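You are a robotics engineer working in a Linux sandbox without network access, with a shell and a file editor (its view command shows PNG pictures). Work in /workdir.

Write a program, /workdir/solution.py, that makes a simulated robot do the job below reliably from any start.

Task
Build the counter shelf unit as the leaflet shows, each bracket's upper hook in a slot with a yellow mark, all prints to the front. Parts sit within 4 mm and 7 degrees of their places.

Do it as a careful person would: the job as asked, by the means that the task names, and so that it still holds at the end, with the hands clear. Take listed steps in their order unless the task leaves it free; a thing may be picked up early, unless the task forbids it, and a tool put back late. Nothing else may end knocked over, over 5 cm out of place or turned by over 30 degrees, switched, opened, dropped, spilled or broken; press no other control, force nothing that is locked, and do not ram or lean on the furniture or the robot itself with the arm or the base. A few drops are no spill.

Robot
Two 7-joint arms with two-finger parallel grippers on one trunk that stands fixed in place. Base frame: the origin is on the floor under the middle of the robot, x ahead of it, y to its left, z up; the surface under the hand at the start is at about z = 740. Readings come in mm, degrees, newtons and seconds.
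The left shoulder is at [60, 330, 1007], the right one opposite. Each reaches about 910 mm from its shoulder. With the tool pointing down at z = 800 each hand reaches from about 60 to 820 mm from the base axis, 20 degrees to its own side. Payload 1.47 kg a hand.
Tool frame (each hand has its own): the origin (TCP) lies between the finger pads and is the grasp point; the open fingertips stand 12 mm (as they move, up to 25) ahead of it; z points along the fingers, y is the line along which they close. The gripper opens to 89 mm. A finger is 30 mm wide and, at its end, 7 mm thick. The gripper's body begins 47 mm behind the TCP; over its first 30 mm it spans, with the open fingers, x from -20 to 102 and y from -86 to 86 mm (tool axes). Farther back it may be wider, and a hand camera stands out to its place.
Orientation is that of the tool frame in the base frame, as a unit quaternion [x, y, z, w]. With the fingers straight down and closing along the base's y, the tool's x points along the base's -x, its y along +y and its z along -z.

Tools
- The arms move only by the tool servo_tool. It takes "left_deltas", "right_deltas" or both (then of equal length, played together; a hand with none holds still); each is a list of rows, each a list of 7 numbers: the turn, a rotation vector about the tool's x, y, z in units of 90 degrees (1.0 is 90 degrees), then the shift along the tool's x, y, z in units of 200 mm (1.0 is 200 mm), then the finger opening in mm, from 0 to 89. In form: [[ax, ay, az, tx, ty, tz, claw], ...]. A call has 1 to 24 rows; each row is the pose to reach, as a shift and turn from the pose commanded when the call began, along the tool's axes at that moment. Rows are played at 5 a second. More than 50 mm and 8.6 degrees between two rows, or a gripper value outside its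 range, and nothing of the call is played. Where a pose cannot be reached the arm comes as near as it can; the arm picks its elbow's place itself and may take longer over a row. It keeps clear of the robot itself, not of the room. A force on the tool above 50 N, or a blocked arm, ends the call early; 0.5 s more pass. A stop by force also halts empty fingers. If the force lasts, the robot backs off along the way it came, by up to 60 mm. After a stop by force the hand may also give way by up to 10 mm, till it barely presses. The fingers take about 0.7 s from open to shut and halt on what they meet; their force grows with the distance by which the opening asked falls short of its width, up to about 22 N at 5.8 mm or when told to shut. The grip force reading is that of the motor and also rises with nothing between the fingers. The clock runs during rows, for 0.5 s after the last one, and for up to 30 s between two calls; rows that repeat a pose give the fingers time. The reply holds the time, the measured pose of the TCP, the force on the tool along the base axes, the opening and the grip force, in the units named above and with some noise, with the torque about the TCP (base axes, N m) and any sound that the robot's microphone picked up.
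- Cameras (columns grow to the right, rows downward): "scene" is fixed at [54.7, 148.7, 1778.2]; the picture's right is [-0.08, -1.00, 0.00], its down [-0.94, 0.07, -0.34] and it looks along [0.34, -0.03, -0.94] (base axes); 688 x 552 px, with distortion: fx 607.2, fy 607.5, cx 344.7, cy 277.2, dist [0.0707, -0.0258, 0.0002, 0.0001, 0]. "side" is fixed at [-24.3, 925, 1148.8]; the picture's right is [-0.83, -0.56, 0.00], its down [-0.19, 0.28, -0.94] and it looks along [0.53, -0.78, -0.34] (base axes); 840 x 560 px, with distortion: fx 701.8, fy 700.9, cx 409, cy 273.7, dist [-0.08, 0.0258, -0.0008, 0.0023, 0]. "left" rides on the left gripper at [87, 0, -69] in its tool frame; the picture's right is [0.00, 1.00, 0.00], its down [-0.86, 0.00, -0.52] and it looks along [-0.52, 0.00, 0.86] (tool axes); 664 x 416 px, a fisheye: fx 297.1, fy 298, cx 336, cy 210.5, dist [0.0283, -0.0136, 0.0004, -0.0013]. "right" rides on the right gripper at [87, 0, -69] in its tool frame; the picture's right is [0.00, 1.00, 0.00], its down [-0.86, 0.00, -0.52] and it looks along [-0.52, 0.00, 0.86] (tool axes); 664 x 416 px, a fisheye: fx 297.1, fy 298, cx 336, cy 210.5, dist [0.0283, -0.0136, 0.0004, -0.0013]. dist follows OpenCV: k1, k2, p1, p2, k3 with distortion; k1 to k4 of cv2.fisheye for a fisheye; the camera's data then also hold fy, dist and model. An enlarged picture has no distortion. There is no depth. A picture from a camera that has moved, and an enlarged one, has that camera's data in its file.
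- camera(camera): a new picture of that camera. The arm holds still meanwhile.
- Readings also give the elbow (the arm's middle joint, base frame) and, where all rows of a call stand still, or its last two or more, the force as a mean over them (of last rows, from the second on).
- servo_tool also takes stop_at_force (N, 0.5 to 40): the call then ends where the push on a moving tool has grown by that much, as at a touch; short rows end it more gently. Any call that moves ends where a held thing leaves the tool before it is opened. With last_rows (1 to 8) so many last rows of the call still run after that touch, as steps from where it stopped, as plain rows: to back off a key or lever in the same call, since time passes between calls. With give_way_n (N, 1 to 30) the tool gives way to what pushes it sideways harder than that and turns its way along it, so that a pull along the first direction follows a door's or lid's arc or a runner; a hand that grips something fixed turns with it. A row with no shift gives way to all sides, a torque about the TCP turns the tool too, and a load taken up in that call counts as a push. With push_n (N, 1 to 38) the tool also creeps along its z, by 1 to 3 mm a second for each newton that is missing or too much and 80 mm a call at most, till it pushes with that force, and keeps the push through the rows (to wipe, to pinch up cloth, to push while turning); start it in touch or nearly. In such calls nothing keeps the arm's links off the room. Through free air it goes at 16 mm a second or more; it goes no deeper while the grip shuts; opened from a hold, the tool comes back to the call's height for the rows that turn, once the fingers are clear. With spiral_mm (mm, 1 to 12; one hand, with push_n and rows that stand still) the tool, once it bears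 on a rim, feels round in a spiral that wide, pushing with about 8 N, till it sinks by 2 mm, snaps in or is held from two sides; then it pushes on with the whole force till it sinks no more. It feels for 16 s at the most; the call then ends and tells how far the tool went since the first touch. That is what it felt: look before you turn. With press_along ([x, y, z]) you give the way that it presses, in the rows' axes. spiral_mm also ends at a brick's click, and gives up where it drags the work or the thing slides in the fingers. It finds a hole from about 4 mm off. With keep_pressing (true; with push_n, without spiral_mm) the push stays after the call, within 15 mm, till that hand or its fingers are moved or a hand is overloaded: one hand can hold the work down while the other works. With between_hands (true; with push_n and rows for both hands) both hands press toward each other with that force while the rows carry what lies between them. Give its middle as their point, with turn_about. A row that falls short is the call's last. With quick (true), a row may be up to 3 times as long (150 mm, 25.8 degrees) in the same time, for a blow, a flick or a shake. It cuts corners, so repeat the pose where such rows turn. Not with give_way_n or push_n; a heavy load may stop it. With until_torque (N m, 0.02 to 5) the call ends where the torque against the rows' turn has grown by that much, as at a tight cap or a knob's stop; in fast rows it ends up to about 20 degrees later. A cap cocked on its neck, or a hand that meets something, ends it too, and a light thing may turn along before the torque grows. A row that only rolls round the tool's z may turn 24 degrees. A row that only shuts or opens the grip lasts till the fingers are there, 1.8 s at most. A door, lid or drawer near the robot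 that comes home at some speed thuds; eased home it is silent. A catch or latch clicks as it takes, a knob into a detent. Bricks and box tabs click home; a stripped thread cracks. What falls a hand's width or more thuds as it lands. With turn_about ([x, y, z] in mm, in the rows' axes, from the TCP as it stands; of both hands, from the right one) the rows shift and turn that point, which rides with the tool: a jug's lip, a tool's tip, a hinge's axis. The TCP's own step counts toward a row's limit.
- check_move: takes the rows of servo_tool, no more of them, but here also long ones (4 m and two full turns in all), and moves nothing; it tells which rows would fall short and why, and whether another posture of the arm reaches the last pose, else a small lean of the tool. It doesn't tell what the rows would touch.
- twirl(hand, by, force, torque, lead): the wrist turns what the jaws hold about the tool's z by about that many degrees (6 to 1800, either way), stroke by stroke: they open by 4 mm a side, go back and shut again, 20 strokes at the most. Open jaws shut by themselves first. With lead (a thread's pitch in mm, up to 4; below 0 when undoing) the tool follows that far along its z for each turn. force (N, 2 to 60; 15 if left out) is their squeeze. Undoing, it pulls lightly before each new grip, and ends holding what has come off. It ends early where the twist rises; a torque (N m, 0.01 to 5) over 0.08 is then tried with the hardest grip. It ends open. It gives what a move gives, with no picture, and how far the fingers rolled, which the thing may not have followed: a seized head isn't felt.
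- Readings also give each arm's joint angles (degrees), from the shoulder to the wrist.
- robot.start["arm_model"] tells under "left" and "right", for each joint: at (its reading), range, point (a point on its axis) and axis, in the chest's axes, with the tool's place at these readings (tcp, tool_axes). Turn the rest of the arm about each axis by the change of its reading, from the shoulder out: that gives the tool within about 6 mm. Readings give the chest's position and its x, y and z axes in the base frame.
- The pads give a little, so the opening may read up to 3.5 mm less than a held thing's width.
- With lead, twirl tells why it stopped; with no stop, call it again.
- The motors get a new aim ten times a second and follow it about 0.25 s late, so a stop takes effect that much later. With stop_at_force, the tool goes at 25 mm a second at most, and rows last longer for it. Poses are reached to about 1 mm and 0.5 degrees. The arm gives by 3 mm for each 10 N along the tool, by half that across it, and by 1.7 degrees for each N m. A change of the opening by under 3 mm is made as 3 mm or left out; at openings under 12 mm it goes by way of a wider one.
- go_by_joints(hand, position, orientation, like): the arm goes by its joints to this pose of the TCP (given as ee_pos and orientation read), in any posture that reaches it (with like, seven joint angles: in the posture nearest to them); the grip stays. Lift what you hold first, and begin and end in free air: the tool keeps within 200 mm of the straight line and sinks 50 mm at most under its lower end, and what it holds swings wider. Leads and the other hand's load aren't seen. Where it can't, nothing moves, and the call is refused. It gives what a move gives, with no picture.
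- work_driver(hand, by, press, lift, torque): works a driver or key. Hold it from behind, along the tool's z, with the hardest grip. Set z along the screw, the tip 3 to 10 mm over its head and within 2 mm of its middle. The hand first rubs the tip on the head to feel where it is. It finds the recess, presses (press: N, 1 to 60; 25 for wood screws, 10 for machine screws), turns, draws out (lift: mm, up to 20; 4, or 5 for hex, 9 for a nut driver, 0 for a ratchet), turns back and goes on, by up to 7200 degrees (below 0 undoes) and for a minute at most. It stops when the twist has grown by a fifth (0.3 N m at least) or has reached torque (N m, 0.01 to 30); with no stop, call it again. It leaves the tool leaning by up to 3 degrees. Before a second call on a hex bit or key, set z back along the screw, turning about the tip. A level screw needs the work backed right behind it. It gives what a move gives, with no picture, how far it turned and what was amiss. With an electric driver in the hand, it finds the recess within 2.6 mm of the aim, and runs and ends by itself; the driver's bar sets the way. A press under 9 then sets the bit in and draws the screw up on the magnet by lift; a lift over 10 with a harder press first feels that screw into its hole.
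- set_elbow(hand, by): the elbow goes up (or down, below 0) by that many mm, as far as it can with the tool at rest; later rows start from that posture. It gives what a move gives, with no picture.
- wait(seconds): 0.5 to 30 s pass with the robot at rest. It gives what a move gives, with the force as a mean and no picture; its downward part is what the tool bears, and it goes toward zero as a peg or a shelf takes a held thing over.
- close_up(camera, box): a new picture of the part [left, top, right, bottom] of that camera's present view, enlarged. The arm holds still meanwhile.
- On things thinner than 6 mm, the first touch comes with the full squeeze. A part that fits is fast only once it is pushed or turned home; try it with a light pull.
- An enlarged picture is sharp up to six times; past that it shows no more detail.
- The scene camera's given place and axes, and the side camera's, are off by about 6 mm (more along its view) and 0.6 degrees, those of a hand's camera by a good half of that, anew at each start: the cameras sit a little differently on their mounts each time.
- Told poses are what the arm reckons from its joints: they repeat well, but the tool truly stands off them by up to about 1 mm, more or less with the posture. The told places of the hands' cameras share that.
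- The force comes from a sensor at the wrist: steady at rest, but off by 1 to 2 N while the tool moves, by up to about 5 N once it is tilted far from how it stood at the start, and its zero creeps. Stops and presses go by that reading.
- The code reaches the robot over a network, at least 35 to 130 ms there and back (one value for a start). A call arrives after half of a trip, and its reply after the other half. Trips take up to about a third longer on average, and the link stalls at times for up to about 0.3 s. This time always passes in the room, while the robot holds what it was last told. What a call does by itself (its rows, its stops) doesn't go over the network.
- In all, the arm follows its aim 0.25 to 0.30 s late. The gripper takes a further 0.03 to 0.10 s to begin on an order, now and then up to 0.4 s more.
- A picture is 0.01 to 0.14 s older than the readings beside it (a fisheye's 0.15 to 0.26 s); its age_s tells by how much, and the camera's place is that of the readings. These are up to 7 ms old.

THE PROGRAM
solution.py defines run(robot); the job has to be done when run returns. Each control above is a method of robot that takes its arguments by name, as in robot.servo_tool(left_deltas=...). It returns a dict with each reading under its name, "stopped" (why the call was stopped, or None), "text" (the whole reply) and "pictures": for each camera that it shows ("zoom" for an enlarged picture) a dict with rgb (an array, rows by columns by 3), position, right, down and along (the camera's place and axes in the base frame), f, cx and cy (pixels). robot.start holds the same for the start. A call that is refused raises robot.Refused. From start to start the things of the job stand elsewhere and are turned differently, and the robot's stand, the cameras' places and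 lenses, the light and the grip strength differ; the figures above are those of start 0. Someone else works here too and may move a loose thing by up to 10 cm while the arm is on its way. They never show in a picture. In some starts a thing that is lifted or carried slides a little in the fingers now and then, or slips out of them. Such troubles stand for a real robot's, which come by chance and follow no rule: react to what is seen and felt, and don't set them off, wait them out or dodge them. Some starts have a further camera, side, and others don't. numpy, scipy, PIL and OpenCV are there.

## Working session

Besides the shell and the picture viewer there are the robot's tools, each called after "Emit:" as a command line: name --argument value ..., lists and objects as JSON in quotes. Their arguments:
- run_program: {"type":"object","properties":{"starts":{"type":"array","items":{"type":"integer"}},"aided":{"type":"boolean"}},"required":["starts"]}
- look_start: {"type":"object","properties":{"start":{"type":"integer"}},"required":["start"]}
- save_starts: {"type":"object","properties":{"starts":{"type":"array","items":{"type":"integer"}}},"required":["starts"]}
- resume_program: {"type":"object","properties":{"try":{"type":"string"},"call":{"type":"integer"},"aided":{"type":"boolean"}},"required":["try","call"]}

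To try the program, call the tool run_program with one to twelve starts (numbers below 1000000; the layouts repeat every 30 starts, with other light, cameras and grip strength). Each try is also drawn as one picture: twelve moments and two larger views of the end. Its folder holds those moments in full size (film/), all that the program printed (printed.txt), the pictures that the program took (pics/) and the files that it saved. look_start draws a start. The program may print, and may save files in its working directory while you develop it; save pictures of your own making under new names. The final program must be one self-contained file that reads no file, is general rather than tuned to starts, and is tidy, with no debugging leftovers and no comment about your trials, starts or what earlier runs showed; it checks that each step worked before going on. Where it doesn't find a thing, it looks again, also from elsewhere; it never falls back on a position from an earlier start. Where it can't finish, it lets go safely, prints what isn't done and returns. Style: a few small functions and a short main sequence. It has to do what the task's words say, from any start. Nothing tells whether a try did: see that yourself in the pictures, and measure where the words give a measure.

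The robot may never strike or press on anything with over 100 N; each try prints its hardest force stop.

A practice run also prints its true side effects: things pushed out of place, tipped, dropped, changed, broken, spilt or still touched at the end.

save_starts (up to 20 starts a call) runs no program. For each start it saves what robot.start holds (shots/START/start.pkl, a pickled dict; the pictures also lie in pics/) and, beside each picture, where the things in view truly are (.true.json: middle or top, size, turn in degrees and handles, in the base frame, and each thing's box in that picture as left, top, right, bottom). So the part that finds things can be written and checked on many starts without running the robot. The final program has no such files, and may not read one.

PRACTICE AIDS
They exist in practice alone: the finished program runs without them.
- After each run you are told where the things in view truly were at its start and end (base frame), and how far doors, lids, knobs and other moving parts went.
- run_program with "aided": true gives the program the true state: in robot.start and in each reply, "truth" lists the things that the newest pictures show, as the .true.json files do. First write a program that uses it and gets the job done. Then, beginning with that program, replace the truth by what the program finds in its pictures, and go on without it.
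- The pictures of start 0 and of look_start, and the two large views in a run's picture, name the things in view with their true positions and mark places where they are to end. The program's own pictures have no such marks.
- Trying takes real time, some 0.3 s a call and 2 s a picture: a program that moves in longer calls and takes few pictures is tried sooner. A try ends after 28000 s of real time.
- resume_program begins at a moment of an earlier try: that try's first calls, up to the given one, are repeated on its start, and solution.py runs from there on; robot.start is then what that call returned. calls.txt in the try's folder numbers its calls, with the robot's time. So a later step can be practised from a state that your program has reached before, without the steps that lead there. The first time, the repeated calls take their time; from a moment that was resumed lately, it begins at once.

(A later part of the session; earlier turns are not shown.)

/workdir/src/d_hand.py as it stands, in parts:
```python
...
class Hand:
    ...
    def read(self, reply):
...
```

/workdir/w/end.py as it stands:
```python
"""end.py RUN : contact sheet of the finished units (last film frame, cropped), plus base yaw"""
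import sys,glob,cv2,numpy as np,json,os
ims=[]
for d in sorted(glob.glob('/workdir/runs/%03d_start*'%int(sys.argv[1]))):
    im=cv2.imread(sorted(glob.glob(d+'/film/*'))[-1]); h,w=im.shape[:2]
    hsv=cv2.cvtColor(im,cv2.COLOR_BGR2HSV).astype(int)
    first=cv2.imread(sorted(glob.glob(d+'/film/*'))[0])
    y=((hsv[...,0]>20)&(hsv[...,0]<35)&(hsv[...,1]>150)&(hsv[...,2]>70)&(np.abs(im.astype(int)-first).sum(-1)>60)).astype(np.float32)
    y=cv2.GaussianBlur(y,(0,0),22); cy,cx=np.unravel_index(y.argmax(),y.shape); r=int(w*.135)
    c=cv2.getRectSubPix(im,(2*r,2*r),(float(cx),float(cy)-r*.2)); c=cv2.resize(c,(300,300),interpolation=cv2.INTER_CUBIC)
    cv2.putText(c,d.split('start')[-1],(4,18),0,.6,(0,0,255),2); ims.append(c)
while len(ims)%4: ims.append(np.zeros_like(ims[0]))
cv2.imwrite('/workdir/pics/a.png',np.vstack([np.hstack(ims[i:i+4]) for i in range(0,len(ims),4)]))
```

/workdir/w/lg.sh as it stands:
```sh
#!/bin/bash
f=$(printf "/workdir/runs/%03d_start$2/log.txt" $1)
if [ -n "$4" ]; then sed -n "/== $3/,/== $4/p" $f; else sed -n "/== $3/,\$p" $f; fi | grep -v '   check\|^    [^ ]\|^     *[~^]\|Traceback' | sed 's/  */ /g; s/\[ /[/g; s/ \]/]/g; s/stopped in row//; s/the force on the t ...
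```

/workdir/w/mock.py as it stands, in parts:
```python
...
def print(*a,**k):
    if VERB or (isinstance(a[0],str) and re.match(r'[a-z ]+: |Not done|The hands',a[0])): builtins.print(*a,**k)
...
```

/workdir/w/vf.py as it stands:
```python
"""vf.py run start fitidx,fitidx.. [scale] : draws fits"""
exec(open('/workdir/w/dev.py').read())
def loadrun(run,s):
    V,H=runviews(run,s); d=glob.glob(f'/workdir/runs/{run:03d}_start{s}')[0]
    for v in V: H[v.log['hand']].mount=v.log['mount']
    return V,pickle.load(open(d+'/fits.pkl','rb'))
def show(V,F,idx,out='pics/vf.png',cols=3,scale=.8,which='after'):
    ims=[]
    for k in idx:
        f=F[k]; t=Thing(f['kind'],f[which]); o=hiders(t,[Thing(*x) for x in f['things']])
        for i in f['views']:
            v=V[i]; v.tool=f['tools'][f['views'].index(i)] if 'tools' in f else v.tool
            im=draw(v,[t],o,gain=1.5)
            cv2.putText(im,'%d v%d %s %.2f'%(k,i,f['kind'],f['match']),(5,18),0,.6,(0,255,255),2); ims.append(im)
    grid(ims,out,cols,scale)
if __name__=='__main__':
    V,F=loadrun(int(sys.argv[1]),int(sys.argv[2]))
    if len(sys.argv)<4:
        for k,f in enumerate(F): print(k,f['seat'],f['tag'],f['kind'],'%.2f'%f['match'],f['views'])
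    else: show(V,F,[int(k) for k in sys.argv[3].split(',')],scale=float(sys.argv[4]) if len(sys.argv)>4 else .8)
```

Emit:
run_program --starts '[306,307,308,309,310,311,312,313,314,315,326]'

```text
start 306: the program ran to its end; ended at 2025 s after 1463 calls; force stops 0; side effects: none; picture: runs/049_start306/film.png
truly, at the start (base frame, mm): shelf base middle [602.0, 164.0, 761.0], turned -94.0 degrees; slotted upright middle [708.0, -74.0, 856.0], turned -98.0 degrees; back panel middle [510.0, -94.0, 794.0], turned -93.0 degrees; slotted upright middle [740.0, 20.0, 856.0], turned -81.0 degrees; back panel middle [565.0, -96.0, 794.0], turned -93.0 degrees; shelf bracket middle [409.0, 268.0, 765.0], turned -87.0 degrees; shelf divider middle [420.0, 300.0, 764.0], turned 3.0 degrees; shelf bracket middle [413.0, 206.0, 765.0], turned -87.0 degrees; shelf divider middle [424.0, 238.0, 764.0], turned 3.0 degrees; metal shelf middle [419.0, 448.0, 757.0], turned -90.0 degrees; price fence middle [414.0, -89.0, 761.0], turned -93.0 degrees; shelf bracket middle [416.0, 144.0, 765.0], turned -87.0 degrees; shelf divider middle [427.0, 176.0, 764.0], turned 3.0 degrees; shelf bracket middle [419.0, 82.0, 765.0], turned -87.0 degrees; shelf divider middle [431.0, 114.0, 764.0], turned 3.0 degrees; metal shelf middle [542.0, 456.0, 757.0], turned -92.0 degrees
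truly, at the end (base frame, mm): shelf base middle [602.0, 164.0, 761.0], turned -94.0 degrees; slotted upright middle [642.0, 56.0, 864.0], turned -94.0 degrees; back panel middle [649.0, 159.0, 831.0], turned -94.0 degrees; slotted upright middle [656.0, 265.0, 864.0], turned -94.0 degrees; back panel middle [648.0, 161.0, 928.0], turned -94.0 degrees; shelf bracket middle [606.0, 269.0, 924.0], turned -94.0 degrees; shelf divider middle [592.0, 129.0, 971.0], turned -4.0 degrees; shelf bracket middle [592.0, 59.0, 836.0], turned -94.0 degrees; shelf divider middle [597.0, 200.0, 971.0], turned 176.0 degrees; metal shelf middle [591.0, 165.0, 950.0], turned -94.0 degrees; price fence middle [545.0, 168.0, 778.0], turned -94.0 degrees; shelf bracket middle [591.0, 59.0, 924.0], turned -94.0 degrees; shelf divider middle [593.0, 128.0, 883.0], turned 176.0 degrees; shelf bracket middle [607.0, 268.0, 836.0], turned -94.0 degrees; shelf divider middle [598.0, 198.0, 883.0], turned 176.0 degrees; metal shelf middle [592.0, 164.0, 862.0], turned -94.0 degrees

start 307: the program ran to its end; ended at 2196 s after 1546 calls; force stops 0; side effects: none; picture: runs/049_start307/film.png
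truly, at the start (base frame, mm): shelf base middle [540.0, 141.0, 761.0], turned 6.0 degrees; slotted upright middle [622.0, -74.0, 856.0], turned -156.0 degrees; back panel middle [403.0, -94.0, 794.0], turned -90.0 degrees; slotted upright middle [659.0, -176.0, 856.0], turned -119.0 degrees; back panel middle [458.0, -94.0, 794.0], turned -90.0 degrees; shelf bracket middle [305.0, 275.0, 765.0], turned -94.0 degrees; shelf divider middle [320.0, 305.0, 764.0], turned -4.0 degrees; shelf bracket middle [301.0, 213.0, 765.0], turned -94.0 degrees; shelf divider middle [316.0, 244.0, 764.0], turned -4.0 degrees; metal shelf middle [301.0, 457.0, 757.0], turned 99.0 degrees; price fence middle [308.0, -93.0, 761.0], turned -90.0 degrees; shelf bracket middle [297.0, 151.0, 765.0], turned -94.0 degrees; shelf divider middle [312.0, 182.0, 764.0], turned -4.0 degrees; shelf bracket middle [293.0, 89.0, 765.0], turned -94.0 degrees; shelf divider middle [308.0, 120.0, 764.0], turned -4.0 degrees; metal shelf middle [451.0, 455.0, 757.0], turned -93.0 degrees
truly, at the end (base frame, mm): shelf base middle [540.0, 141.0, 761.0], turned 6.0 degrees; slotted upright middle [640.0, 199.0, 864.0], turned 6.0 degrees; back panel middle [536.0, 189.0, 831.0], turned -174.0 degrees; slotted upright middle [431.0, 177.0, 864.0], turned 6.0 degrees; back panel middle [537.0, 187.0, 928.0], turned -174.0 degrees; shelf bracket middle [645.0, 149.0, 924.0], turned 6.0 degrees; shelf divider middle [577.0, 137.0, 883.0], turned -84.0 degrees; shelf bracket middle [436.0, 127.0, 924.0], turned 6.0 degrees; shelf divider middle [507.0, 130.0, 971.0], turned 96.0 degrees; metal shelf middle [542.0, 130.0, 862.0], turned 6.0 degrees; price fence middle [546.0, 85.0, 778.0], turned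 6.0 degrees; shelf bracket middle [645.0, 150.0, 836.0], turned 6.0 degrees; shelf divider middle [508.0, 129.0, 883.0], turned 96.0 degrees; shelf bracket middle [436.0, 128.0, 836.0], turned 6.0 degrees; shelf divider middle [577.0, 138.0, 971.0], turned 96.0 degrees; metal shelf middle [542.0, 130.0, 950.0], turned 6.0 degrees

start 308: the program ran to its end; ended at 2271 s after 1581 calls; force stops 0; side effects: none; picture: runs/049_start308/film.png
truly, at the start (base frame, mm): shelf base middle [521.0, 53.0, 761.0], turned -87.0 degrees; slotted upright middle [460.0, -332.0, 856.0], turned 69.0 degrees; back panel middle [468.0, -197.0, 794.0], turned -90.0 degrees; slotted upright middle [651.0, -237.0, 856.0], turned 96.0 degrees; back panel middle [523.0, -197.0, 794.0], turned -90.0 degrees; shelf bracket middle [335.0, 144.0, 765.0], turned -85.0 degrees; shelf divider middle [345.0, 176.0, 764.0], turned 5.0 degrees; shelf bracket middle [341.0, 82.0, 765.0], turned -85.0 degrees; shelf divider middle [351.0, 115.0, 764.0], turned 5.0 degrees; metal shelf middle [363.0, 349.0, 757.0], turned -94.0 degrees; price fence middle [372.0, -197.0, 761.0], turned -90.0 degrees; shelf bracket middle [346.0, 20.0, 765.0], turned -85.0 degrees; shelf divider middle [356.0, 53.0, 764.0], turned 5.0 degrees; shelf bracket middle [351.0, -41.0, 765.0], turned -85.0 degrees; shelf divider middle [362.0, -9.0, 764.0], turned 5.0 degrees; metal shelf middle [516.0, 317.0, 757.0], turned -90.0 degrees
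truly, at the end (base frame, mm): shelf base middle [521.0, 53.0, 761.0], turned -87.0 degrees; slotted upright middle [563.0, 160.0, 864.0], turned -87.0 degrees; back panel middle [568.0, 54.0, 831.0], turned 92.0 degrees; slotted upright middle [572.0, -50.0, 864.0], turned -87.0 degrees; back panel middle [566.0, 55.0, 928.0], turned -87.0 degrees; shelf bracket middle [514.0, 158.0, 836.0], turned -87.0 degrees; shelf divider middle [513.0, 88.0, 883.0], turned -177.0 degrees; shelf bracket middle [522.0, -52.0, 924.0], turned -87.0 degrees; shelf divider middle [516.0, 17.0, 883.0], turned 2.0 degrees; metal shelf middle [510.0, 52.0, 950.0], turned -88.0 degrees; price fence middle [470.0, 51.0, 877.0], turned -88.0 degrees; shelf bracket middle [513.0, 157.0, 924.0], turned -87.0 degrees; shelf divider middle [515.0, 16.0, 971.0], turned 2.0 degrees; shelf bracket middle [523.0, -52.0, 836.0], turned -87.0 degrees; shelf divider middle [512.0, 87.0, 971.0], turned 2.0 degrees; metal shelf middle [512.0, 53.0, 862.0], turned -88.0 degrees

start 309: the program ran to its end; ended at 2292 s after 1590 calls; force stops 0; side effects: none; picture: runs/049_start309/film.png
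truly, at the start (base frame, mm): shelf base middle [493.0, 55.0, 761.0], turned -89.0 degrees; slotted upright middle [619.0, -155.0, 856.0], turned 94.0 degrees; back panel middle [418.0, -197.0, 794.0], turned -90.0 degrees; slotted upright middle [630.0, 33.0, 856.0], turned 118.0 degrees; back panel middle [473.0, -197.0, 794.0], turned -90.0 degrees; shelf bracket middle [282.0, 160.0, 765.0], turned -88.0 degrees; shelf divider middle [294.0, 192.0, 764.0], turned 2.0 degrees; shelf bracket middle [284.0, 98.0, 765.0], turned -88.0 degrees; shelf divider middle [296.0, 130.0, 764.0], turned 2.0 degrees; metal shelf middle [313.0, 347.0, 757.0], turned -90.0 degrees; price fence middle [322.0, -197.0, 761.0], turned -90.0 degrees; shelf bracket middle [286.0, 36.0, 765.0], turned -88.0 degrees; shelf divider middle [298.0, 68.0, 764.0], turned 2.0 degrees; shelf bracket middle [288.0, -26.0, 765.0], turned -88.0 degrees; shelf divider middle [300.0, 6.0, 764.0], turned 2.0 degrees; metal shelf middle [450.0, 337.0, 757.0], turned 90.0 degrees
truly, at the end (base frame, mm): shelf base middle [494.0, 55.0, 761.0], turned -89.0 degrees; slotted upright middle [542.0, -49.0, 864.0], turned -89.0 degrees; back panel middle [541.0, 55.0, 831.0], turned -89.0 degrees; slotted upright middle [539.0, 161.0, 864.0], turned -89.0 degrees; back panel middle [540.0, 55.0, 928.0], turned -89.0 degrees; shelf bracket middle [492.0, -49.0, 836.0], turned -89.0 degrees; shelf divider middle [487.0, 90.0, 883.0], turned 1.0 degrees; shelf bracket middle [490.0, 160.0, 836.0], turned -89.0 degrees; shelf divider middle [487.0, 20.0, 883.0], turned 1.0 degrees; metal shelf middle [482.0, 54.0, 950.0], turned -89.0 degrees; price fence middle [436.0, 55.0, 778.0], turned -89.0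 degrees; shelf bracket middle [491.0, -50.0, 924.0], turned -89.0 degrees; shelf divider middle [484.0, 90.0, 971.0], turned -179.0 degrees; shelf bracket middle [489.0, 160.0, 924.0], turned -89.0 degrees; shelf divider middle [485.0, 19.0, 971.0], turned -179.0 degrees; metal shelf middle [484.0, 55.0, 862.0], turned -89.0 degrees

start 310: the program ran to its end; ended at 2359 s after 1648 calls; force stops 0; side effects: none; picture: runs/049_start310/film.png
truly, at the start (base frame, mm): shelf base middle [503.0, 58.0, 761.0], turned -82.0 degrees; slotted upright middle [624.0, -156.0, 856.0], turned -178.0 degrees; back panel middle [418.0, -197.0, 794.0], turned -90.0 degrees; slotted upright middle [235.0, -305.0, 856.0], turned -70.0 degrees; back panel middle [473.0, -197.0, 794.0], turned -90.0 degrees; shelf bracket middle [336.0, 139.0, 765.0], turned -90.0 degrees; shelf divider middle [349.0, 170.0, 764.0], turned 0.0 degrees; shelf bracket middle [336.0, 77.0, 765.0], turned -90.0 degrees; shelf divider middle [349.0, 108.0, 764.0], turned 0.0 degrees; metal shelf middle [295.0, 334.0, 757.0], turned -91.0 degrees; price fence middle [322.0, -197.0, 761.0], turned -90.0 degrees; shelf bracket middle [336.0, 15.0, 765.0], turned -90.0 degrees; shelf divider middle [349.0, 46.0, 764.0], turned 0.0 degrees; shelf bracket middle [336.0, -47.0, 765.0], turned -90.0 degrees; shelf divider middle [349.0, -16.0, 764.0], turned 0.0 degrees; metal shelf middle [459.0, 324.0, 757.0], turned -98.0 degrees
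truly, at the end (base frame, mm): shelf base middle [503.0, 58.0, 761.0], turned -82.0 degrees; slotted upright middle [564.0, -40.0, 864.0], turned -82.0 degrees; back panel middle [549.0, 64.0, 831.0], turned 98.0 degrees; slotted upright middle [535.0, 168.0, 864.0], turned -82.0 degrees; back panel middle [548.0, 65.0, 928.0], turned -82.0 degrees; shelf bracket middle [486.0, 161.0, 836.0], turned -82.0 degrees; shelf divider middle [489.0, 92.0, 971.0], turned 8.0 degrees; shelf bracket middle [515.0, -46.0, 836.0], turned -82.0 degrees; shelf divider middle [490.0, 91.0, 883.0], turned -172.0 degrees; metal shelf middle [491.0, 56.0, 950.0], turned -82.0 degrees; price fence middle [450.0, 51.0, 964.0], turned -82.0 degrees; shelf bracket middle [514.0, -46.0, 924.0], turned -82.0 degrees; shelf divider middle [500.0, 22.0, 883.0], turned 8.0 degrees; shelf bracket middle [485.0, 161.0, 924.0], turned -82.0 degrees; shelf divider middle [499.0, 21.0, 971.0], turned 8.0 degrees; metal shelf middle [492.0, 56.0, 862.0], turned -82.0 degrees

start 311: the program ran to its end; ended at 2316 s after 1618 calls; force stops 0; side effects: none; picture: runs/049_start311/film.png
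truly, at the start (base frame, mm): shelf base middle [507.0, 125.0, 761.0], turned -90.0 degrees; slotted upright middle [410.0, 82.0, 856.0], turned 77.0 degrees; back panel middle [409.0, -145.0, 794.0], turned -88.0 degrees; slotted upright middle [643.0, -41.0, 856.0], turned 139.0 degrees; back panel middle [464.0, -143.0, 794.0], turned -88.0 degrees; shelf bracket middle [309.0, 189.0, 765.0], turned -92.0 degrees; shelf divider middle [323.0, 220.0, 764.0], turned -2.0 degrees; shelf bracket middle [306.0, 127.0, 765.0], turned -92.0 degrees; shelf divider middle [320.0, 158.0, 764.0], turned -2.0 degrees; metal shelf middle [320.0, 405.0, 757.0], turned -95.0 degrees; price fence middle [314.0, -148.0, 761.0], turned -88.0 degrees; shelf bracket middle [303.0, 65.0, 765.0], turned -92.0 degrees; shelf divider middle [318.0, 96.0, 764.0], turned -2.0 degrees; shelf bracket middle [301.0, 3.0, 765.0], turned -92.0 degrees; shelf divider middle [315.0, 34.0, 764.0], turned -2.0 degrees; metal shelf middle [471.0, 380.0, 757.0], turned -92.0 degrees
truly, at the end (base frame, mm): shelf base middle [507.0, 125.0, 761.0], turned -90.0 degrees; slotted upright middle [554.0, 230.0, 864.0], turned -90.0 degrees; back panel middle [555.0, 126.0, 832.0], turned 90.0 degrees; slotted upright middle [554.0, 20.0, 864.0], turned -90.0 degrees; back panel middle [553.0, 125.0, 928.0], turned -90.0 degrees; shelf bracket middle [504.0, 20.0, 924.0], turned -90.0 degrees; shelf divider middle [500.0, 90.0, 883.0], turned -180.0 degrees; shelf bracket middle [504.0, 230.0, 836.0], turned -90.0 degrees; shelf divider middle [500.0, 159.0, 883.0], turned 0.0 degrees; metal shelf middle [496.0, 124.0, 950.0], turned -90.0 degrees; price fence middle [450.0, 125.0, 778.0], turned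 -90.0 degrees; shelf bracket middle [505.0, 21.0, 836.0], turned -90.0 degrees; shelf divider middle [499.0, 90.0, 971.0], turned 180.0 degrees; shelf bracket middle [504.0, 230.0, 924.0], turned -90.0 degrees; shelf divider middle [499.0, 160.0, 971.0], turned 180.0 degrees; metal shelf middle [497.0, 125.0, 862.0], turned -90.0 degrees

start 312: the program ran to its end; ended at 2308 s after 1608 calls; force stops 0; side effects: none; picture: runs/049_start312/film.png
truly, at the start (base frame, mm): shelf base middle [497.0, 119.0, 761.0], turned -90.0 degrees; slotted upright middle [621.0, 96.0, 856.0], turned -64.0 degrees; back panel middle [409.0, -151.0, 794.0], turned -87.0 degrees; slotted upright middle [647.0, -87.0, 856.0], turned -7.0 degrees; back panel middle [464.0, -148.0, 794.0], turned -87.0 degrees; shelf bracket middle [332.0, 184.0, 765.0], turned -89.0 degrees; shelf divider middle [344.0, 216.0, 764.0], turned 1.0 degrees; shelf bracket middle [333.0, 122.0, 765.0], turned -89.0 degrees; shelf divider middle [345.0, 154.0, 764.0], turned 1.0 degrees; metal shelf middle [312.0, 371.0, 757.0], turned -93.0 degrees; price fence middle [314.0, -156.0, 761.0], turned -87.0 degrees; shelf bracket middle [334.0, 60.0, 765.0], turned -89.0 degrees; shelf divider middle [346.0, 92.0, 764.0], turned 1.0 degrees; shelf bracket middle [335.0, -2.0, 765.0], turned -89.0 degrees; shelf divider middle [348.0, 30.0, 764.0], turned 1.0 degrees; metal shelf middle [459.0, 400.0, 757.0], turned -98.0 degrees
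truly, at the end (base frame, mm): shelf base middle [497.0, 119.0, 761.0], turned -90.0 degrees; slotted upright middle [543.0, 225.0, 864.0], turned -90.0 degrees; back panel middle [544.0, 119.0, 831.0], turned 90.0 degrees; slotted upright middle [545.0, 15.0, 864.0], turned -90.0 degrees; back panel middle [543.0, 120.0, 928.0], turned 91.0 degrees; shelf bracket middle [495.0, 14.0, 836.0], turned -90.0 degrees; shelf divider middle [490.0, 154.0, 883.0], turned 0.0 degrees; shelf bracket middle [494.0, 224.0, 836.0], turned -90.0 degrees; shelf divider middle [489.0, 84.0, 883.0], turned 0.0 degrees; metal shelf middle [486.0, 120.0, 862.0], turned -90.0 degrees; price fence middle [440.0, 119.0, 778.0], turned -90.0 degrees; shelf bracket middle [494.0, 14.0, 924.0], turned -90.0 degrees; shelf divider middle [489.0, 83.0, 971.0], turned -180.0 degrees; shelf bracket middle [493.0, 224.0, 924.0], turned -89.0 degrees; shelf divider middle [488.0, 154.0, 971.0], turned 180.0 degrees; metal shelf middle [486.0, 119.0, 950.0], turned -90.0 degrees

start 313: the program ran to its end; ended at 2417 s after 1676 calls; force stops 0; side effects: none; picture: runs/049_start313/film.png
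truly, at the start (base frame, mm): shelf base middle [532.0, 80.0, 761.0], turned 3.0 degrees; slotted upright middle [622.0, -70.0, 856.0], turned 61.0 degrees; back panel middle [424.0, -153.0, 794.0], turned -90.0 degrees; slotted upright middle [242.0, -142.0, 856.0], turned -57.0 degrees; back panel middle [479.0, -153.0, 794.0], turned -90.0 degrees; shelf bracket middle [293.0, 186.0, 765.0], turned -89.0 degrees; shelf divider middle [305.0, 217.0, 764.0], turned 1.0 degrees; shelf bracket middle [294.0, 124.0, 765.0], turned -89.0 degrees; shelf divider middle [307.0, 156.0, 764.0], turned 1.0 degrees; metal shelf middle [304.0, 407.0, 757.0], turned -83.0 degrees; price fence middle [329.0, -153.0, 761.0], turned -90.0 degrees; shelf bracket middle [295.0, 62.0, 765.0], turned -89.0 degrees; shelf divider middle [308.0, 94.0, 764.0], turned 1.0 degrees; shelf bracket middle [297.0, 0.0, 765.0], turned -89.0 degrees; shelf divider middle [309.0, 32.0, 764.0], turned 1.0 degrees; metal shelf middle [430.0, 408.0, 757.0], turned -88.0 degrees
truly, at the end (base frame, mm): shelf base middle [532.0, 79.0, 761.0], turned 3.0 degrees; slotted upright middle [634.0, 132.0, 864.0], turned 3.0 degrees; back panel middle [530.0, 125.0, 928.0], turned -177.0 degrees; slotted upright middle [425.0, 121.0, 864.0], turned 3.0 degrees; back panel middle [529.0, 126.0, 831.0], turned 3.0 degrees; shelf bracket middle [427.0, 70.0, 924.0], turned 3.0 degrees; shelf divider middle [497.0, 69.0, 883.0], turned 94.0 degrees; shelf bracket middle [428.0, 71.0, 836.0], turned 3.0 degrees; shelf divider middle [498.0, 68.0, 971.0], turned -86.0 degrees; metal shelf middle [533.0, 67.0, 950.0], turned 3.0 degrees; price fence middle [534.0, 23.0, 778.0], turned 3.0 degrees; shelf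 bracket middle [637.0, 82.0, 924.0], turned 3.0 degrees; shelf divider middle [568.0, 72.0, 971.0], turned 93.0 degrees; shelf bracket middle [637.0, 83.0, 836.0], turned 3.0 degrees; shelf divider middle [567.0, 73.0, 883.0], turned -86.0 degrees; metal shelf middle [532.0, 68.0, 862.0], turned 3.0 degrees

start 314: the program ran to its end; ended at 2150 s after 1546 calls; force stops 0; side effects: none; picture: runs/049_start314/film.png
truly, at the start (base frame, mm): shelf base middle [537.0, 68.0, 761.0], turned -92.0 degrees; slotted upright middle [670.0, -155.0, 856.0], turned 73.0 degrees; back panel middle [463.0, -193.0, 794.0], turned -87.0 degrees; slotted upright middle [692.0, 89.0, 856.0], turned -11.0 degrees; back panel middle [518.0, -190.0, 794.0], turned -87.0 degrees; shelf bracket middle [376.0, 167.0, 765.0], turned -91.0 degrees; shelf divider middle [389.0, 198.0, 764.0], turned -1.0 degrees; shelf bracket middle [375.0, 105.0, 765.0], turned -91.0 degrees; shelf divider middle [388.0, 136.0, 764.0], turned -1.0 degrees; metal shelf middle [356.0, 350.0, 757.0], turned -91.0 degrees; price fence middle [368.0, -199.0, 761.0], turned -87.0 degrees; shelf bracket middle [374.0, 43.0, 765.0], turned -91.0 degrees; shelf divider middle [388.0, 74.0, 764.0], turned -1.0 degrees; shelf bracket middle [373.0, -19.0, 765.0], turned -91.0 degrees; shelf divider middle [387.0, 12.0, 764.0], turned -1.0 degrees; metal shelf middle [467.0, 347.0, 757.0], turned -90.0 degrees
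truly, at the end (base frame, mm): shelf base middle [537.0, 68.0, 761.0], turned -92.0 degrees; slotted upright middle [580.0, -39.0, 864.0], turned -92.0 degrees; back panel middle [584.0, 65.0, 831.0], turned -92.0 degrees; slotted upright middle [588.0, 171.0, 864.0], turned -92.0 degrees; back panel middle [582.0, 66.0, 928.0], turned -92.0 degrees; shelf bracket middle [538.0, 172.0, 836.0], turned -92.0 degrees; shelf divider middle [532.0, 102.0, 883.0], turned -2.0 degrees; shelf bracket middle [530.0, -36.0, 836.0], turned -92.0 degrees; shelf divider middle [529.0, 33.0, 883.0], turned -2.0 degrees; metal shelf middle [527.0, 68.0, 950.0], turned -92.0 degrees; price fence middle [479.0, 70.0, 778.0], turned -92.0 degrees; shelf bracket middle [529.0, -37.0, 924.0], turned -92.0 degrees; shelf divider middle [528.0, 33.0, 971.0], turned 178.0 degrees; shelf bracket middle [537.0, 172.0, 924.0], turned -92.0 degrees; shelf divider middle [532.0, 102.0, 971.0], turned 178.0 degrees; metal shelf middle [527.0, 68.0, 862.0], turned -92.0 degrees

start 315: the program ran to its end; ended at 2147 s after 1472 calls; force stops 0; side effects: none; picture: runs/049_start315/film.png
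truly, at the start (base frame, mm): shelf base middle [521.0, 128.0, 761.0], turned -89.0 degrees; slotted upright middle [452.0, -324.0, 856.0], turned -137.0 degrees; back panel middle [417.0, -147.0, 794.0], turned -90.0 degrees; slotted upright middle [524.0, -24.0, 856.0], turned -150.0 degrees; back panel middle [472.0, -147.0, 794.0], turned -90.0 degrees; shelf bracket middle [348.0, 187.0, 765.0], turned -95.0 degrees; shelf divider middle [363.0, 217.0, 764.0], turned -5.0 degrees; shelf bracket middle [342.0, 125.0, 765.0], turned -95.0 degrees; shelf divider middle [358.0, 155.0, 764.0], turned -5.0 degrees; metal shelf middle [291.0, 393.0, 757.0], turned -90.0 degrees; price fence middle [322.0, -147.0, 761.0], turned -90.0 degrees; shelf bracket middle [336.0, 63.0, 765.0], turned -95.0 degrees; shelf divider middle [352.0, 93.0, 764.0], turned -5.0 degrees; shelf bracket middle [331.0, 1.0, 765.0], turned -95.0 degrees; shelf divider middle [347.0, 32.0, 764.0], turned -5.0 degrees; metal shelf middle [442.0, 399.0, 757.0], turned -90.0 degrees
truly, at the end (base frame, mm): shelf base middle [521.0, 128.0, 761.0], turned -89.0 degrees; slotted upright middle [570.0, 24.0, 864.0], turned -89.0 degrees; back panel middle [568.0, 128.0, 831.0], turned 91.0 degrees; slotted upright middle [566.0, 234.0, 864.0], turned -89.0 degrees; back panel middle [567.0, 129.0, 928.0], turned 91.0 degrees; shelf bracket middle [520.0, 23.0, 836.0], turned -89.0 degrees; shelf divider middle [515.0, 94.0, 971.0], turned 1.0 degrees; shelf bracket middle [517.0, 232.0, 836.0], turned -89.0 degrees; shelf divider middle [515.0, 91.0, 883.0], turned 1.0 degrees; metal shelf middle [511.0, 128.0, 950.0], turned -89.0 degrees; price fence middle [464.0, 126.0, 778.0], turned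 -89.0 degrees; shelf bracket middle [519.0, 23.0, 924.0], turned -89.0 degrees; shelf divider middle [513.0, 163.0, 971.0], turned -179.0 degrees; shelf bracket middle [516.0, 233.0, 924.0], turned -89.0 degrees; shelf divider middle [514.0, 161.0, 883.0], turned -179.0 degrees; metal shelf middle [511.0, 127.0, 862.0], turned -89.0 degrees

start 326: the program ran to its end; ended at 3473 s after 2246 calls; force stops 0; side effects: none; picture: runs/049_start326/film.png
truly, at the start (base frame, mm): shelf base middle [537.0, 109.0, 761.0], turned 20.0 degrees; slotted upright middle [267.0, -142.0, 856.0], turned -75.0 degrees; back panel middle [480.0, -182.0, 794.0], turned -91.0 degrees; slotted upright middle [644.0, -205.0, 856.0], turned 111.0 degrees; back panel middle [535.0, -183.0, 794.0], turned -91.0 degrees; shelf bracket middle [291.0, 152.0, 765.0], turned -91.0 degrees; shelf divider middle [305.0, 183.0, 764.0], turned -1.0 degrees; shelf bracket middle [289.0, 90.0, 765.0], turned -91.0 degrees; shelf divider middle [303.0, 121.0, 764.0], turned -1.0 degrees; metal shelf middle [307.0, 340.0, 757.0], turned -78.0 degrees; price fence middle [385.0, -180.0, 761.0], turned -91.0 degrees; shelf bracket middle [288.0, 28.0, 765.0], turned -91.0 degrees; shelf divider middle [302.0, 59.0, 764.0], turned -1.0 degrees; shelf bracket middle [286.0, -34.0, 765.0], turned -91.0 degrees; shelf divider middle [300.0, -3.0, 764.0], turned -1.0 degrees; metal shelf middle [444.0, 359.0, 757.0], turned -91.0 degrees
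truly, at the end (base frame, mm): shelf base middle [537.0, 111.0, 761.0], turned 19.0 degrees; slotted upright middle [423.0, 121.0, 864.0], turned 19.0 degrees; back panel middle [523.0, 156.0, 832.0], turned 19.0 degrees; slotted upright middle [621.0, 190.0, 864.0], turned 19.0 degrees; back panel middle [522.0, 155.0, 928.0], turned -161.0 degrees; shelf bracket middle [439.0, 74.0, 836.0], turned 19.0 degrees; shelf divider middle [507.0, 92.0, 883.0], turned 109.0 degrees; shelf bracket middle [440.0, 74.0, 924.0], turned 19.0 degrees; shelf divider middle [573.0, 114.0, 971.0], turned 109.0 degrees; metal shelf middle [541.0, 100.0, 950.0], turned 19.0 degrees; price fence middle [555.0, 56.0, 778.0], turned 19.0 degrees; shelf bracket middle [638.0, 142.0, 924.0], turned 19.0 degrees; shelf divider middle [506.0, 92.0, 971.0], turned 109.0 degrees; shelf bracket middle [638.0, 143.0, 836.0], turned 19.0 degrees; shelf divider middle [574.0, 115.0, 883.0], turned -71.0 degrees; metal shelf middle [541.0, 101.0, 862.0], turned 19.0 degrees
```

```bash
cd /workdir; for d in runs/049_start*; do echo "$d: $(grep -E '^[a-zA-Z][a-z ]+(:|\.|,)' $d/log.txt | grep -v '^calls' | uniq -c | tr -s ' ' | tr '\n' ';')"; done; python3 - <<'EOF'
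import glob,re,collections
C=collections.Counter()
for f in sorted(glob.glob('/workdir/runs/049_start*/log.txt')):
    for sec in open(f).read().split('\n== ')[1:]:
        name=sec.split(' call')[0]; C[name.split()[-1],sec.count('\n   at ')]+=1
print(sorted(C.items()))
EOF
python3 w/end.py 49; cp pics/a.png pics/end49.png; OMP_NUM_THREADS=1 python3 w/prints.py 49
```

```text
runs/049_start306:  1 The shelf unit is built.;
runs/049_start307:  1 The shelf unit is built.;
runs/049_start308:  1 bottom fence: the fence slipped from the fingers; 1 The shelf unit is built.;
runs/049_start309:  1 lower shelf: the shelf is not where it was; 1 The shelf unit is built.;
runs/049_start310:  1 The shelf unit is built.;
runs/049_start311:  1 lower panel: the panel has slid too far in the fingers; 1 The shelf unit is built.;
runs/049_start312:  1 lower shelf: the shelf is not where it was; 1 The shelf unit is built.;
runs/049_start313:  1 lower right bracket: the bracket slipped from the fingers; 1 The shelf unit is built.;
runs/049_start314:  1 The shelf unit is built.;
runs/049_start315:  1 The shelf unit is built.;
runs/049_start326:  1 lower panel: the panel slipped from the fingers; 2 lower panel: the panel is not between the fingers; 1 lower panel: the panel did not come free; 1 lower panel: the hand was stopped on its way; 2 lower panel: the panel is not between the fingers; 1 lower panel: the panel has slid too far in the fingers; 1 upper fence: what lies there is no fence; 1 The shelf unit is built.;
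[(('bracket', 1), 41), (('bracket', 2), 3), (('divider', 1), 43), (('divider', 2), 1), (('fence', 1), 30), (('fence', 2), 3), (('header', 1), 11), (('panel', 1), 20), (('panel', 2), 2), (('shelf', 1), 19), (('shelf', 2), 3), (('upright', 1), 20), (('upright', 3), 2)]
```

View /workdir/pics/a.png

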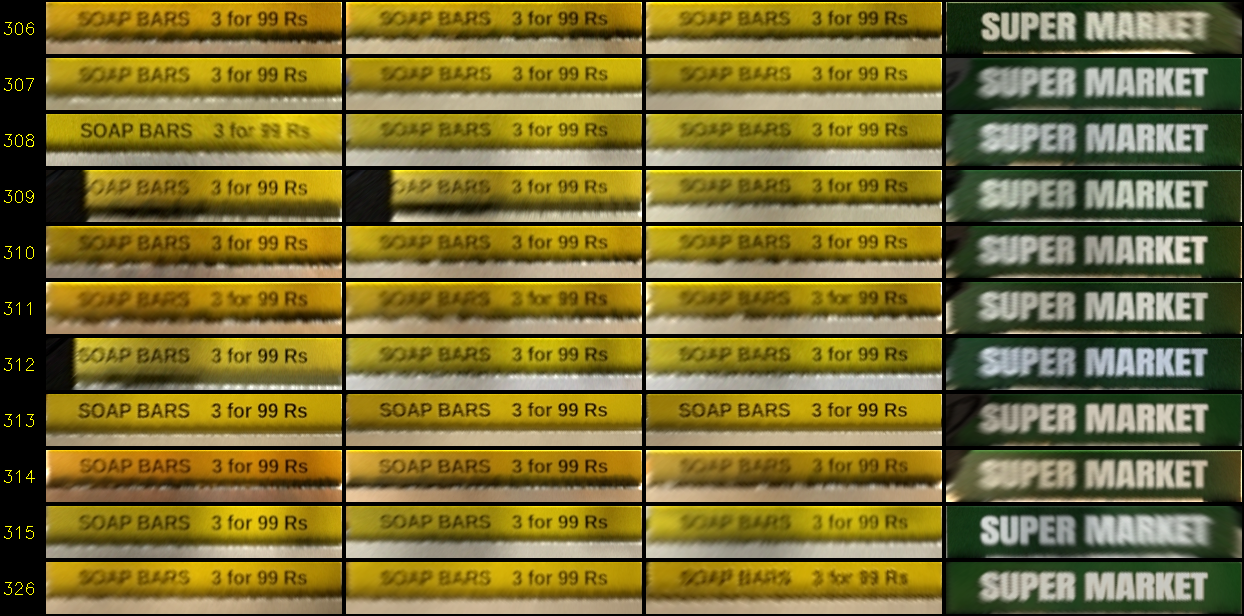

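```bash
cd /workdir && w/lg.sh 49 326 "lower panel" "upper panel" | grep -v "gone\|short\|unwind" | cut -c1-210 | sed -E 's/^\[\(.*\] (\{.*\})?/[count]/' | head -130
```

```text
== lower panel call 323 t 495.6 cpu 129
 plan left 33.9 [-11.28 -0. 88.08 -0. -160. -0.] 23 0.0
 fit panel 0.72 [-0.77 1.16 -0.19 0.55 -0.05 -0.2] v [54, 55]
 fit panel 0.66 [0.07 0.09 -0.02 0.24 0.01 0.05] v [56]
 gripped 2.9 [-1.3 -0.3 -0.5] [0.73 0. 0.33 -0. 0.11 0.]
 [342] stop:  6 (left hand): the held thing left the tool; the commanded pose i
lower panel: the panel slipped from the fingers
 stray panel holes 0.54 0.60 [512. -181. 790.] [512. -182. 793.]
 stray panel holes 0.53 0.60 [514. -179. 788.] [512. -182. 793.]
 stray panel holes 0.50 0.60 [509. -179. 803.] [512. -182. 793.]
 stray panel holes 0.50 0.62 [512. -187. 781.] [514. -182. 792.]
 stray panel holes 0.50 0.60 [513. -179. 797.] [512. -182. 793.]
 stray panel holes 0.49 0.60 [509. -183. 804.] [512. -182. 793.]
 stray panel holes 0.48 0.60 [511. -190. 797.] [512. -182. 793.]
 stray panel holes 0.47 0.48 [511. -188. 802.] [513. -195. 792.]
 stray panel holes 0.45 0.55 [515. -181. 798.] [521. -182. 800.]
 stray panel panel 0.46 0.60 [521. -184. 796.] [512. -182. 793.]
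 stray panel panel 0.45 0.51 [545. -186. 803.] [545. -181. 793.]
 stray panel panel 0.43 0.60 [523. -182. 805.] [512. -182. 793.]
 stray panel panel 0.43 0.62 [521. -183. 787.] [514. -182. 792.]
 stray panel panel 0.40 0.60 [519. -186. 779.] [517. -182. 787.]
 stray panel panel 0.39 0.42 [531. -182. 811.] [534. -183. 827.]
 stray panel panel 0.39 0.41 [520. -190. 793.] [517. -189. 782.]
 stray panel panel 0.39 0.56 [518. -177. 790.] [517. -182. 787.]
 stray panel panel 0.38 0.54 [521. -184. 806.] [520. -182. 797.]
[('pla', 0.56, 478, -181, 750), ('sma', 0.55, 303, 73, 751), ('hol', 0.6, 566, 348, 750), ('she', 0.53, 445, 359, 758), ('she', 0.53, 309, 340, 757), ('fen', 0.62, 428, -180, 761), ('fen', 0.59, 344, 
 inspect panel [(0.61, 0.0)]
 inspect panel [(0.61, 0.0)]
 fit panel 0.60 [0. -0.02 0. -0.01 0. -0.] v [67, 68, 69]
 slide -1.8 None
 slide -1.8 None
 slide -1.8 None
 plan right 12.6 [93.5 -0. 108.49 0. 180. 0.] 27 9.899494936611664
 fit panel 0.69 [-0.55 -1.36 -0.63 -0.32 -0.2 0.21] v [70, 71]
 fit panel 0.76 [-0.17 -0.03 -0.17 -0.15 0.04 -0.02] v [72]
 gripped 15.2 [-4.8 -0.6 8.1] [1.08 -0. 3.26 0. -0.05 -0.]
lower panel: the panel is not between the fingers
 stray panel holes 0.42 0.61 [512. -179. 803.] [515. -181. 799.]
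 stray panel holes 0.41 0.61 [511. -182. 799.] [515. -181. 799.]
 stray panel holes 0.40 0.61 [509. -186. 812.] [514. -181. 800.]
 stray panel holes 0.40 0.62 [519. -186. 797.] [515. -181. 799.]
 stray panel holes 0.39 0.61 [517. -179. 802.] [515. -181. 799.]
 stray panel holes 0.39 0.61 [512. -182. 798.] [515. -181. 799.]
 stray panel holes 0.39 0.61 [510. -179. 808.] [515. -181. 799.]
 stray panel holes 0.38 0.62 [510. -183. 809.] [515. -181. 799.]
 stray panel holes 0.37 0.61 [514. -181. 788.] [515. -181. 799.]
 stray panel panel 0.45 0.56 [544. -181. 805.] [544. -178. 794.]
 stray panel panel 0.38 0.62 [536. -180. 797.] [515. -181. 800.]
 stray panel panel 0.38 0.57 [542. -183. 797.] [544. -178. 791.]
 stray panel panel 0.36 0.63 [538. -181. 794.] [516. -181. 800.]
 stray panel panel 0.36 0.43 [537. -184. 814.] [533. -180. 814.]
 stray panel panel 0.36 0.61 [523. -180. 787.] [515. -181. 799.]
 stray panel panel 0.35 0.50 [531. -184. 800.] [560. -195. 794.]
 stray panel panel 0.34 0.45 [535. -187. 813.] [534. -179. 813.]
 stray panel panel 0.33 0.61 [524. -183. 793.] [515. -181. 799.]
[('pla', 0.56, 478, -181, 750), ('sma', 0.55, 303, 73, 751), ('hol', 0.6, 566, 348, 750), ('she', 0.53, 445, 359, 758), ('she', 0.53, 309, 340, 757), ('fen', 0.62, 428, -180, 761), ('fen', 0.59, 344, 
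 inspect panel [(0.66, 0.0)]
 inspect panel [(0.57, 0.0)]
 fit panel 0.57 [-0. 0. -0. 0. 0. -0.] v [83, 84, 85]
 plan right 9.4 [-13.36 0. 96.49 180. 0. 0.] 28 10.988074805258185
 fit panel 0.69 [-0.73 1.2 -0.33 0.61 0.28 -0.4] v [86, 87]
 fit panel 0.71 [-0.26 0.36 -0.1 0.27 0.04 -0.01] v [88]
 gripped 16.0 [2.3 -0.1 1.2] [-0.24 -0. 0.77 0. 0.34 -0.]
lower panel: the panel is not between the fingers
 stray panel holes 0.45 0.32 [508. -180. 784.] [503. -180. 798.]
 stray panel holes 0.44 0.31 [510. -179. 780.] [519. -181. 782.]
 stray panel holes 0.43 0.35 [506. -188. 797.] [510. -194. 800.]
 stray panel holes 0.43 0.38 [506. -193. 800.] [511. -194. 797.]
 stray panel holes 0.42 0.27 [503. -182. 815.] [505. -184. 819.]
 stray panel holes 0.42 0.28 [504. -184. 810.] [510. -174. 818.]
 stray panel holes 0.41 0.56 [520. -188. 786.] [546. -187. 794.]
 stray panel holes 0.41 0.28 [501. -166. 831.] [492. -166. 830.]
 stray panel panel 0.31 0.65 [515. -179. 803.] [514. -181. 799.]
 stray panel panel 0.29 0.65 [517. -175. 813.] [514. -181. 799.]
 stray panel panel 0.27 0.65 [530. -183. 810.] [514. -181. 799.]
 stray panel panel 0.27 0.64 [517. -190. 807.] [514. -181. 799.]
 stray panel panel 0.25 0.52 [523. -178. 803.] [538. -190. 794.]
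 stray panel panel 0.25 0.61 [512. -181. 792.] [514. -181. 800.]
 stray panel panel 0.25 0.68 [517. -186. 797.] [517. -181. 800.]
 stray panel panel 0.25 0.65 [517. -173. 807.] [514. -181. 799.]
[('pla', 0.56, 478, -181, 750), ('sma', 0.55, 303, 73, 751), ('hol', 0.6, 566, 348, 750), ('she', 0.53, 445, 359, 758), ('she', 0.53, 309, 340, 757), ('fen', 0.62, 428, -180, 761), ('fen', 0.59, 344, 
 inspect panel [(0.56, 0.0)]
 inspect panel [(0.55, 0.0)]
 fit panel 0.55 [-0.01 0. 0.01 0. 0. 0.01] v [99, 100, 101]
 plan left 9.6 [-40.07 0. 108.49 180. 0. 0.] 27 9.899494936611664
 fit panel 0.67 [1.39 0.43 -4.95 0.34 -0.08 -0.31] v [102, 103]
 fit panel 0.73 [0.01 0.14 -0.12 -0.25 -0.05 0.02] v [104]
 gripped 13.7 [-4.2 0. 5.3] [-2.04 -0. 4.07 0. -0.57 -0.]
 [599] stop:  22 (left hand): F
lower panel: the panel did not come free
 stray panel holes 0.62 0.71 [474. -182. 774.] [474. -181. 771.]
 stray panel holes 0.60 0.72 [473. -180. 762.] [474. -181. 771.]
 stray panel holes 0.60 0.72 [474. -177. 771.] [474. -181. 772.]
 stray panel holes 0.58 0.72 [471. -182. 779.] [474. -181. 772.]
 stray panel holes 0.58 0.71 [474. -175. 778.] [474. -181. 772.]
 stray panel holes 0.58 0.71 [477. -180. 786.] [474. -181. 772.]
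 stray panel holes 0.55 0.34 [482. -186. 800.] [477. -191. 791.]
 stray panel holes 0.55 0.72 [472. -181. 780.] [474. -181. 772.]
 stray panel panel 0.64 0.72 [474. -182. 774.] [474. -181. 771.]
 stray panel panel 0.59 0.71 [474. -182. 765.] [474. -181. 772.]
 stray panel panel 0.58 0.71 [474. -178. 768.] [474. -181. 772.]
 stray panel panel 0.56 0.72 [470. -179. 786.] [474. -181. 772.]
 stray panel panel 0.55 0.71 [472. -183. 782.] [474. -181. 771.]
 stray panel panel 0.53 0.59 [476. -180. 758.] [476. -180. 763.]
 stray panel panel 0.52 0.72 [473. -189. 777.] [474. -181. 771.]
 stray panel panel 0.52 0.71 [473. -175. 761.] [474. -181. 772.]
 stray fence fence 0.30 0.51 [419. -181. 760.] [413. -175. 752.]
 stray fence fence 0.29 0.18 [648. -199. 833.] [653. -202. 838.]
 stray fence fence 0.28 0.22 [647. -189. 832.] [630. -180. 840.]
 stray fence fence 0.28 0.56 [418. -183. 757.] [407. -186. 761.]
 stray fence fence 0.28 0.60 [419. -162. 771.] [413. -163. 747.]
 stray fence fence 0.27 0.62 [417. -187. 764.] [413. -188. 746.]
 stray fence fence 0.27 0.62 [419. -161. 780.] [412. -163. 750.]
 stray fence fence 0.26 0.62 [418. -166. 754.] [412. -163. 750.]
[('sma', 0.55, 303, 73, 751), ('hol', 0.6, 566, 348, 750), ('she', 0.53, 445, 359, 758), ('she', 0.53, 309, 340, 757), ('fen', 0.62, 428, -180, 761), ('div', 0.52, 298, -1, 764), ('div', 0.49, 303, 18
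 inspect panel [(0.55, 0.0)]
 inspect panel [(0.54, 0.0)]
 fit panel 0.55 [0.01 0.11 -0.01 0.08 -0.01 -0.02] v [115, 116, 117]
 slide -1.7 None
 slide -1.7 None
 slide -1.7 None
 plan left 13.8 [-96.13 0. 90.77 166.3 -0. 68.88] 28 10.988074805258185
 [667] stop:  1 (left hand): the arm was blocked (forearm on something outside)
lower panel: the hand was stopped on its way
 slide 0.6 None
 slide 0.6 None
 slide 0.6 None
 plan right 15.0 [-108.13 -0. 90.77 -0. 135. 0.] 27 9.899494936611664
 fit panel 0.83 [0.94 -1.79 0.43 -2.61 0.07 0.19] v [118, 119]
 fit panel 0.84 [-0.02 0.1 0.04 0.05 0.03 0.02] v [120]
```

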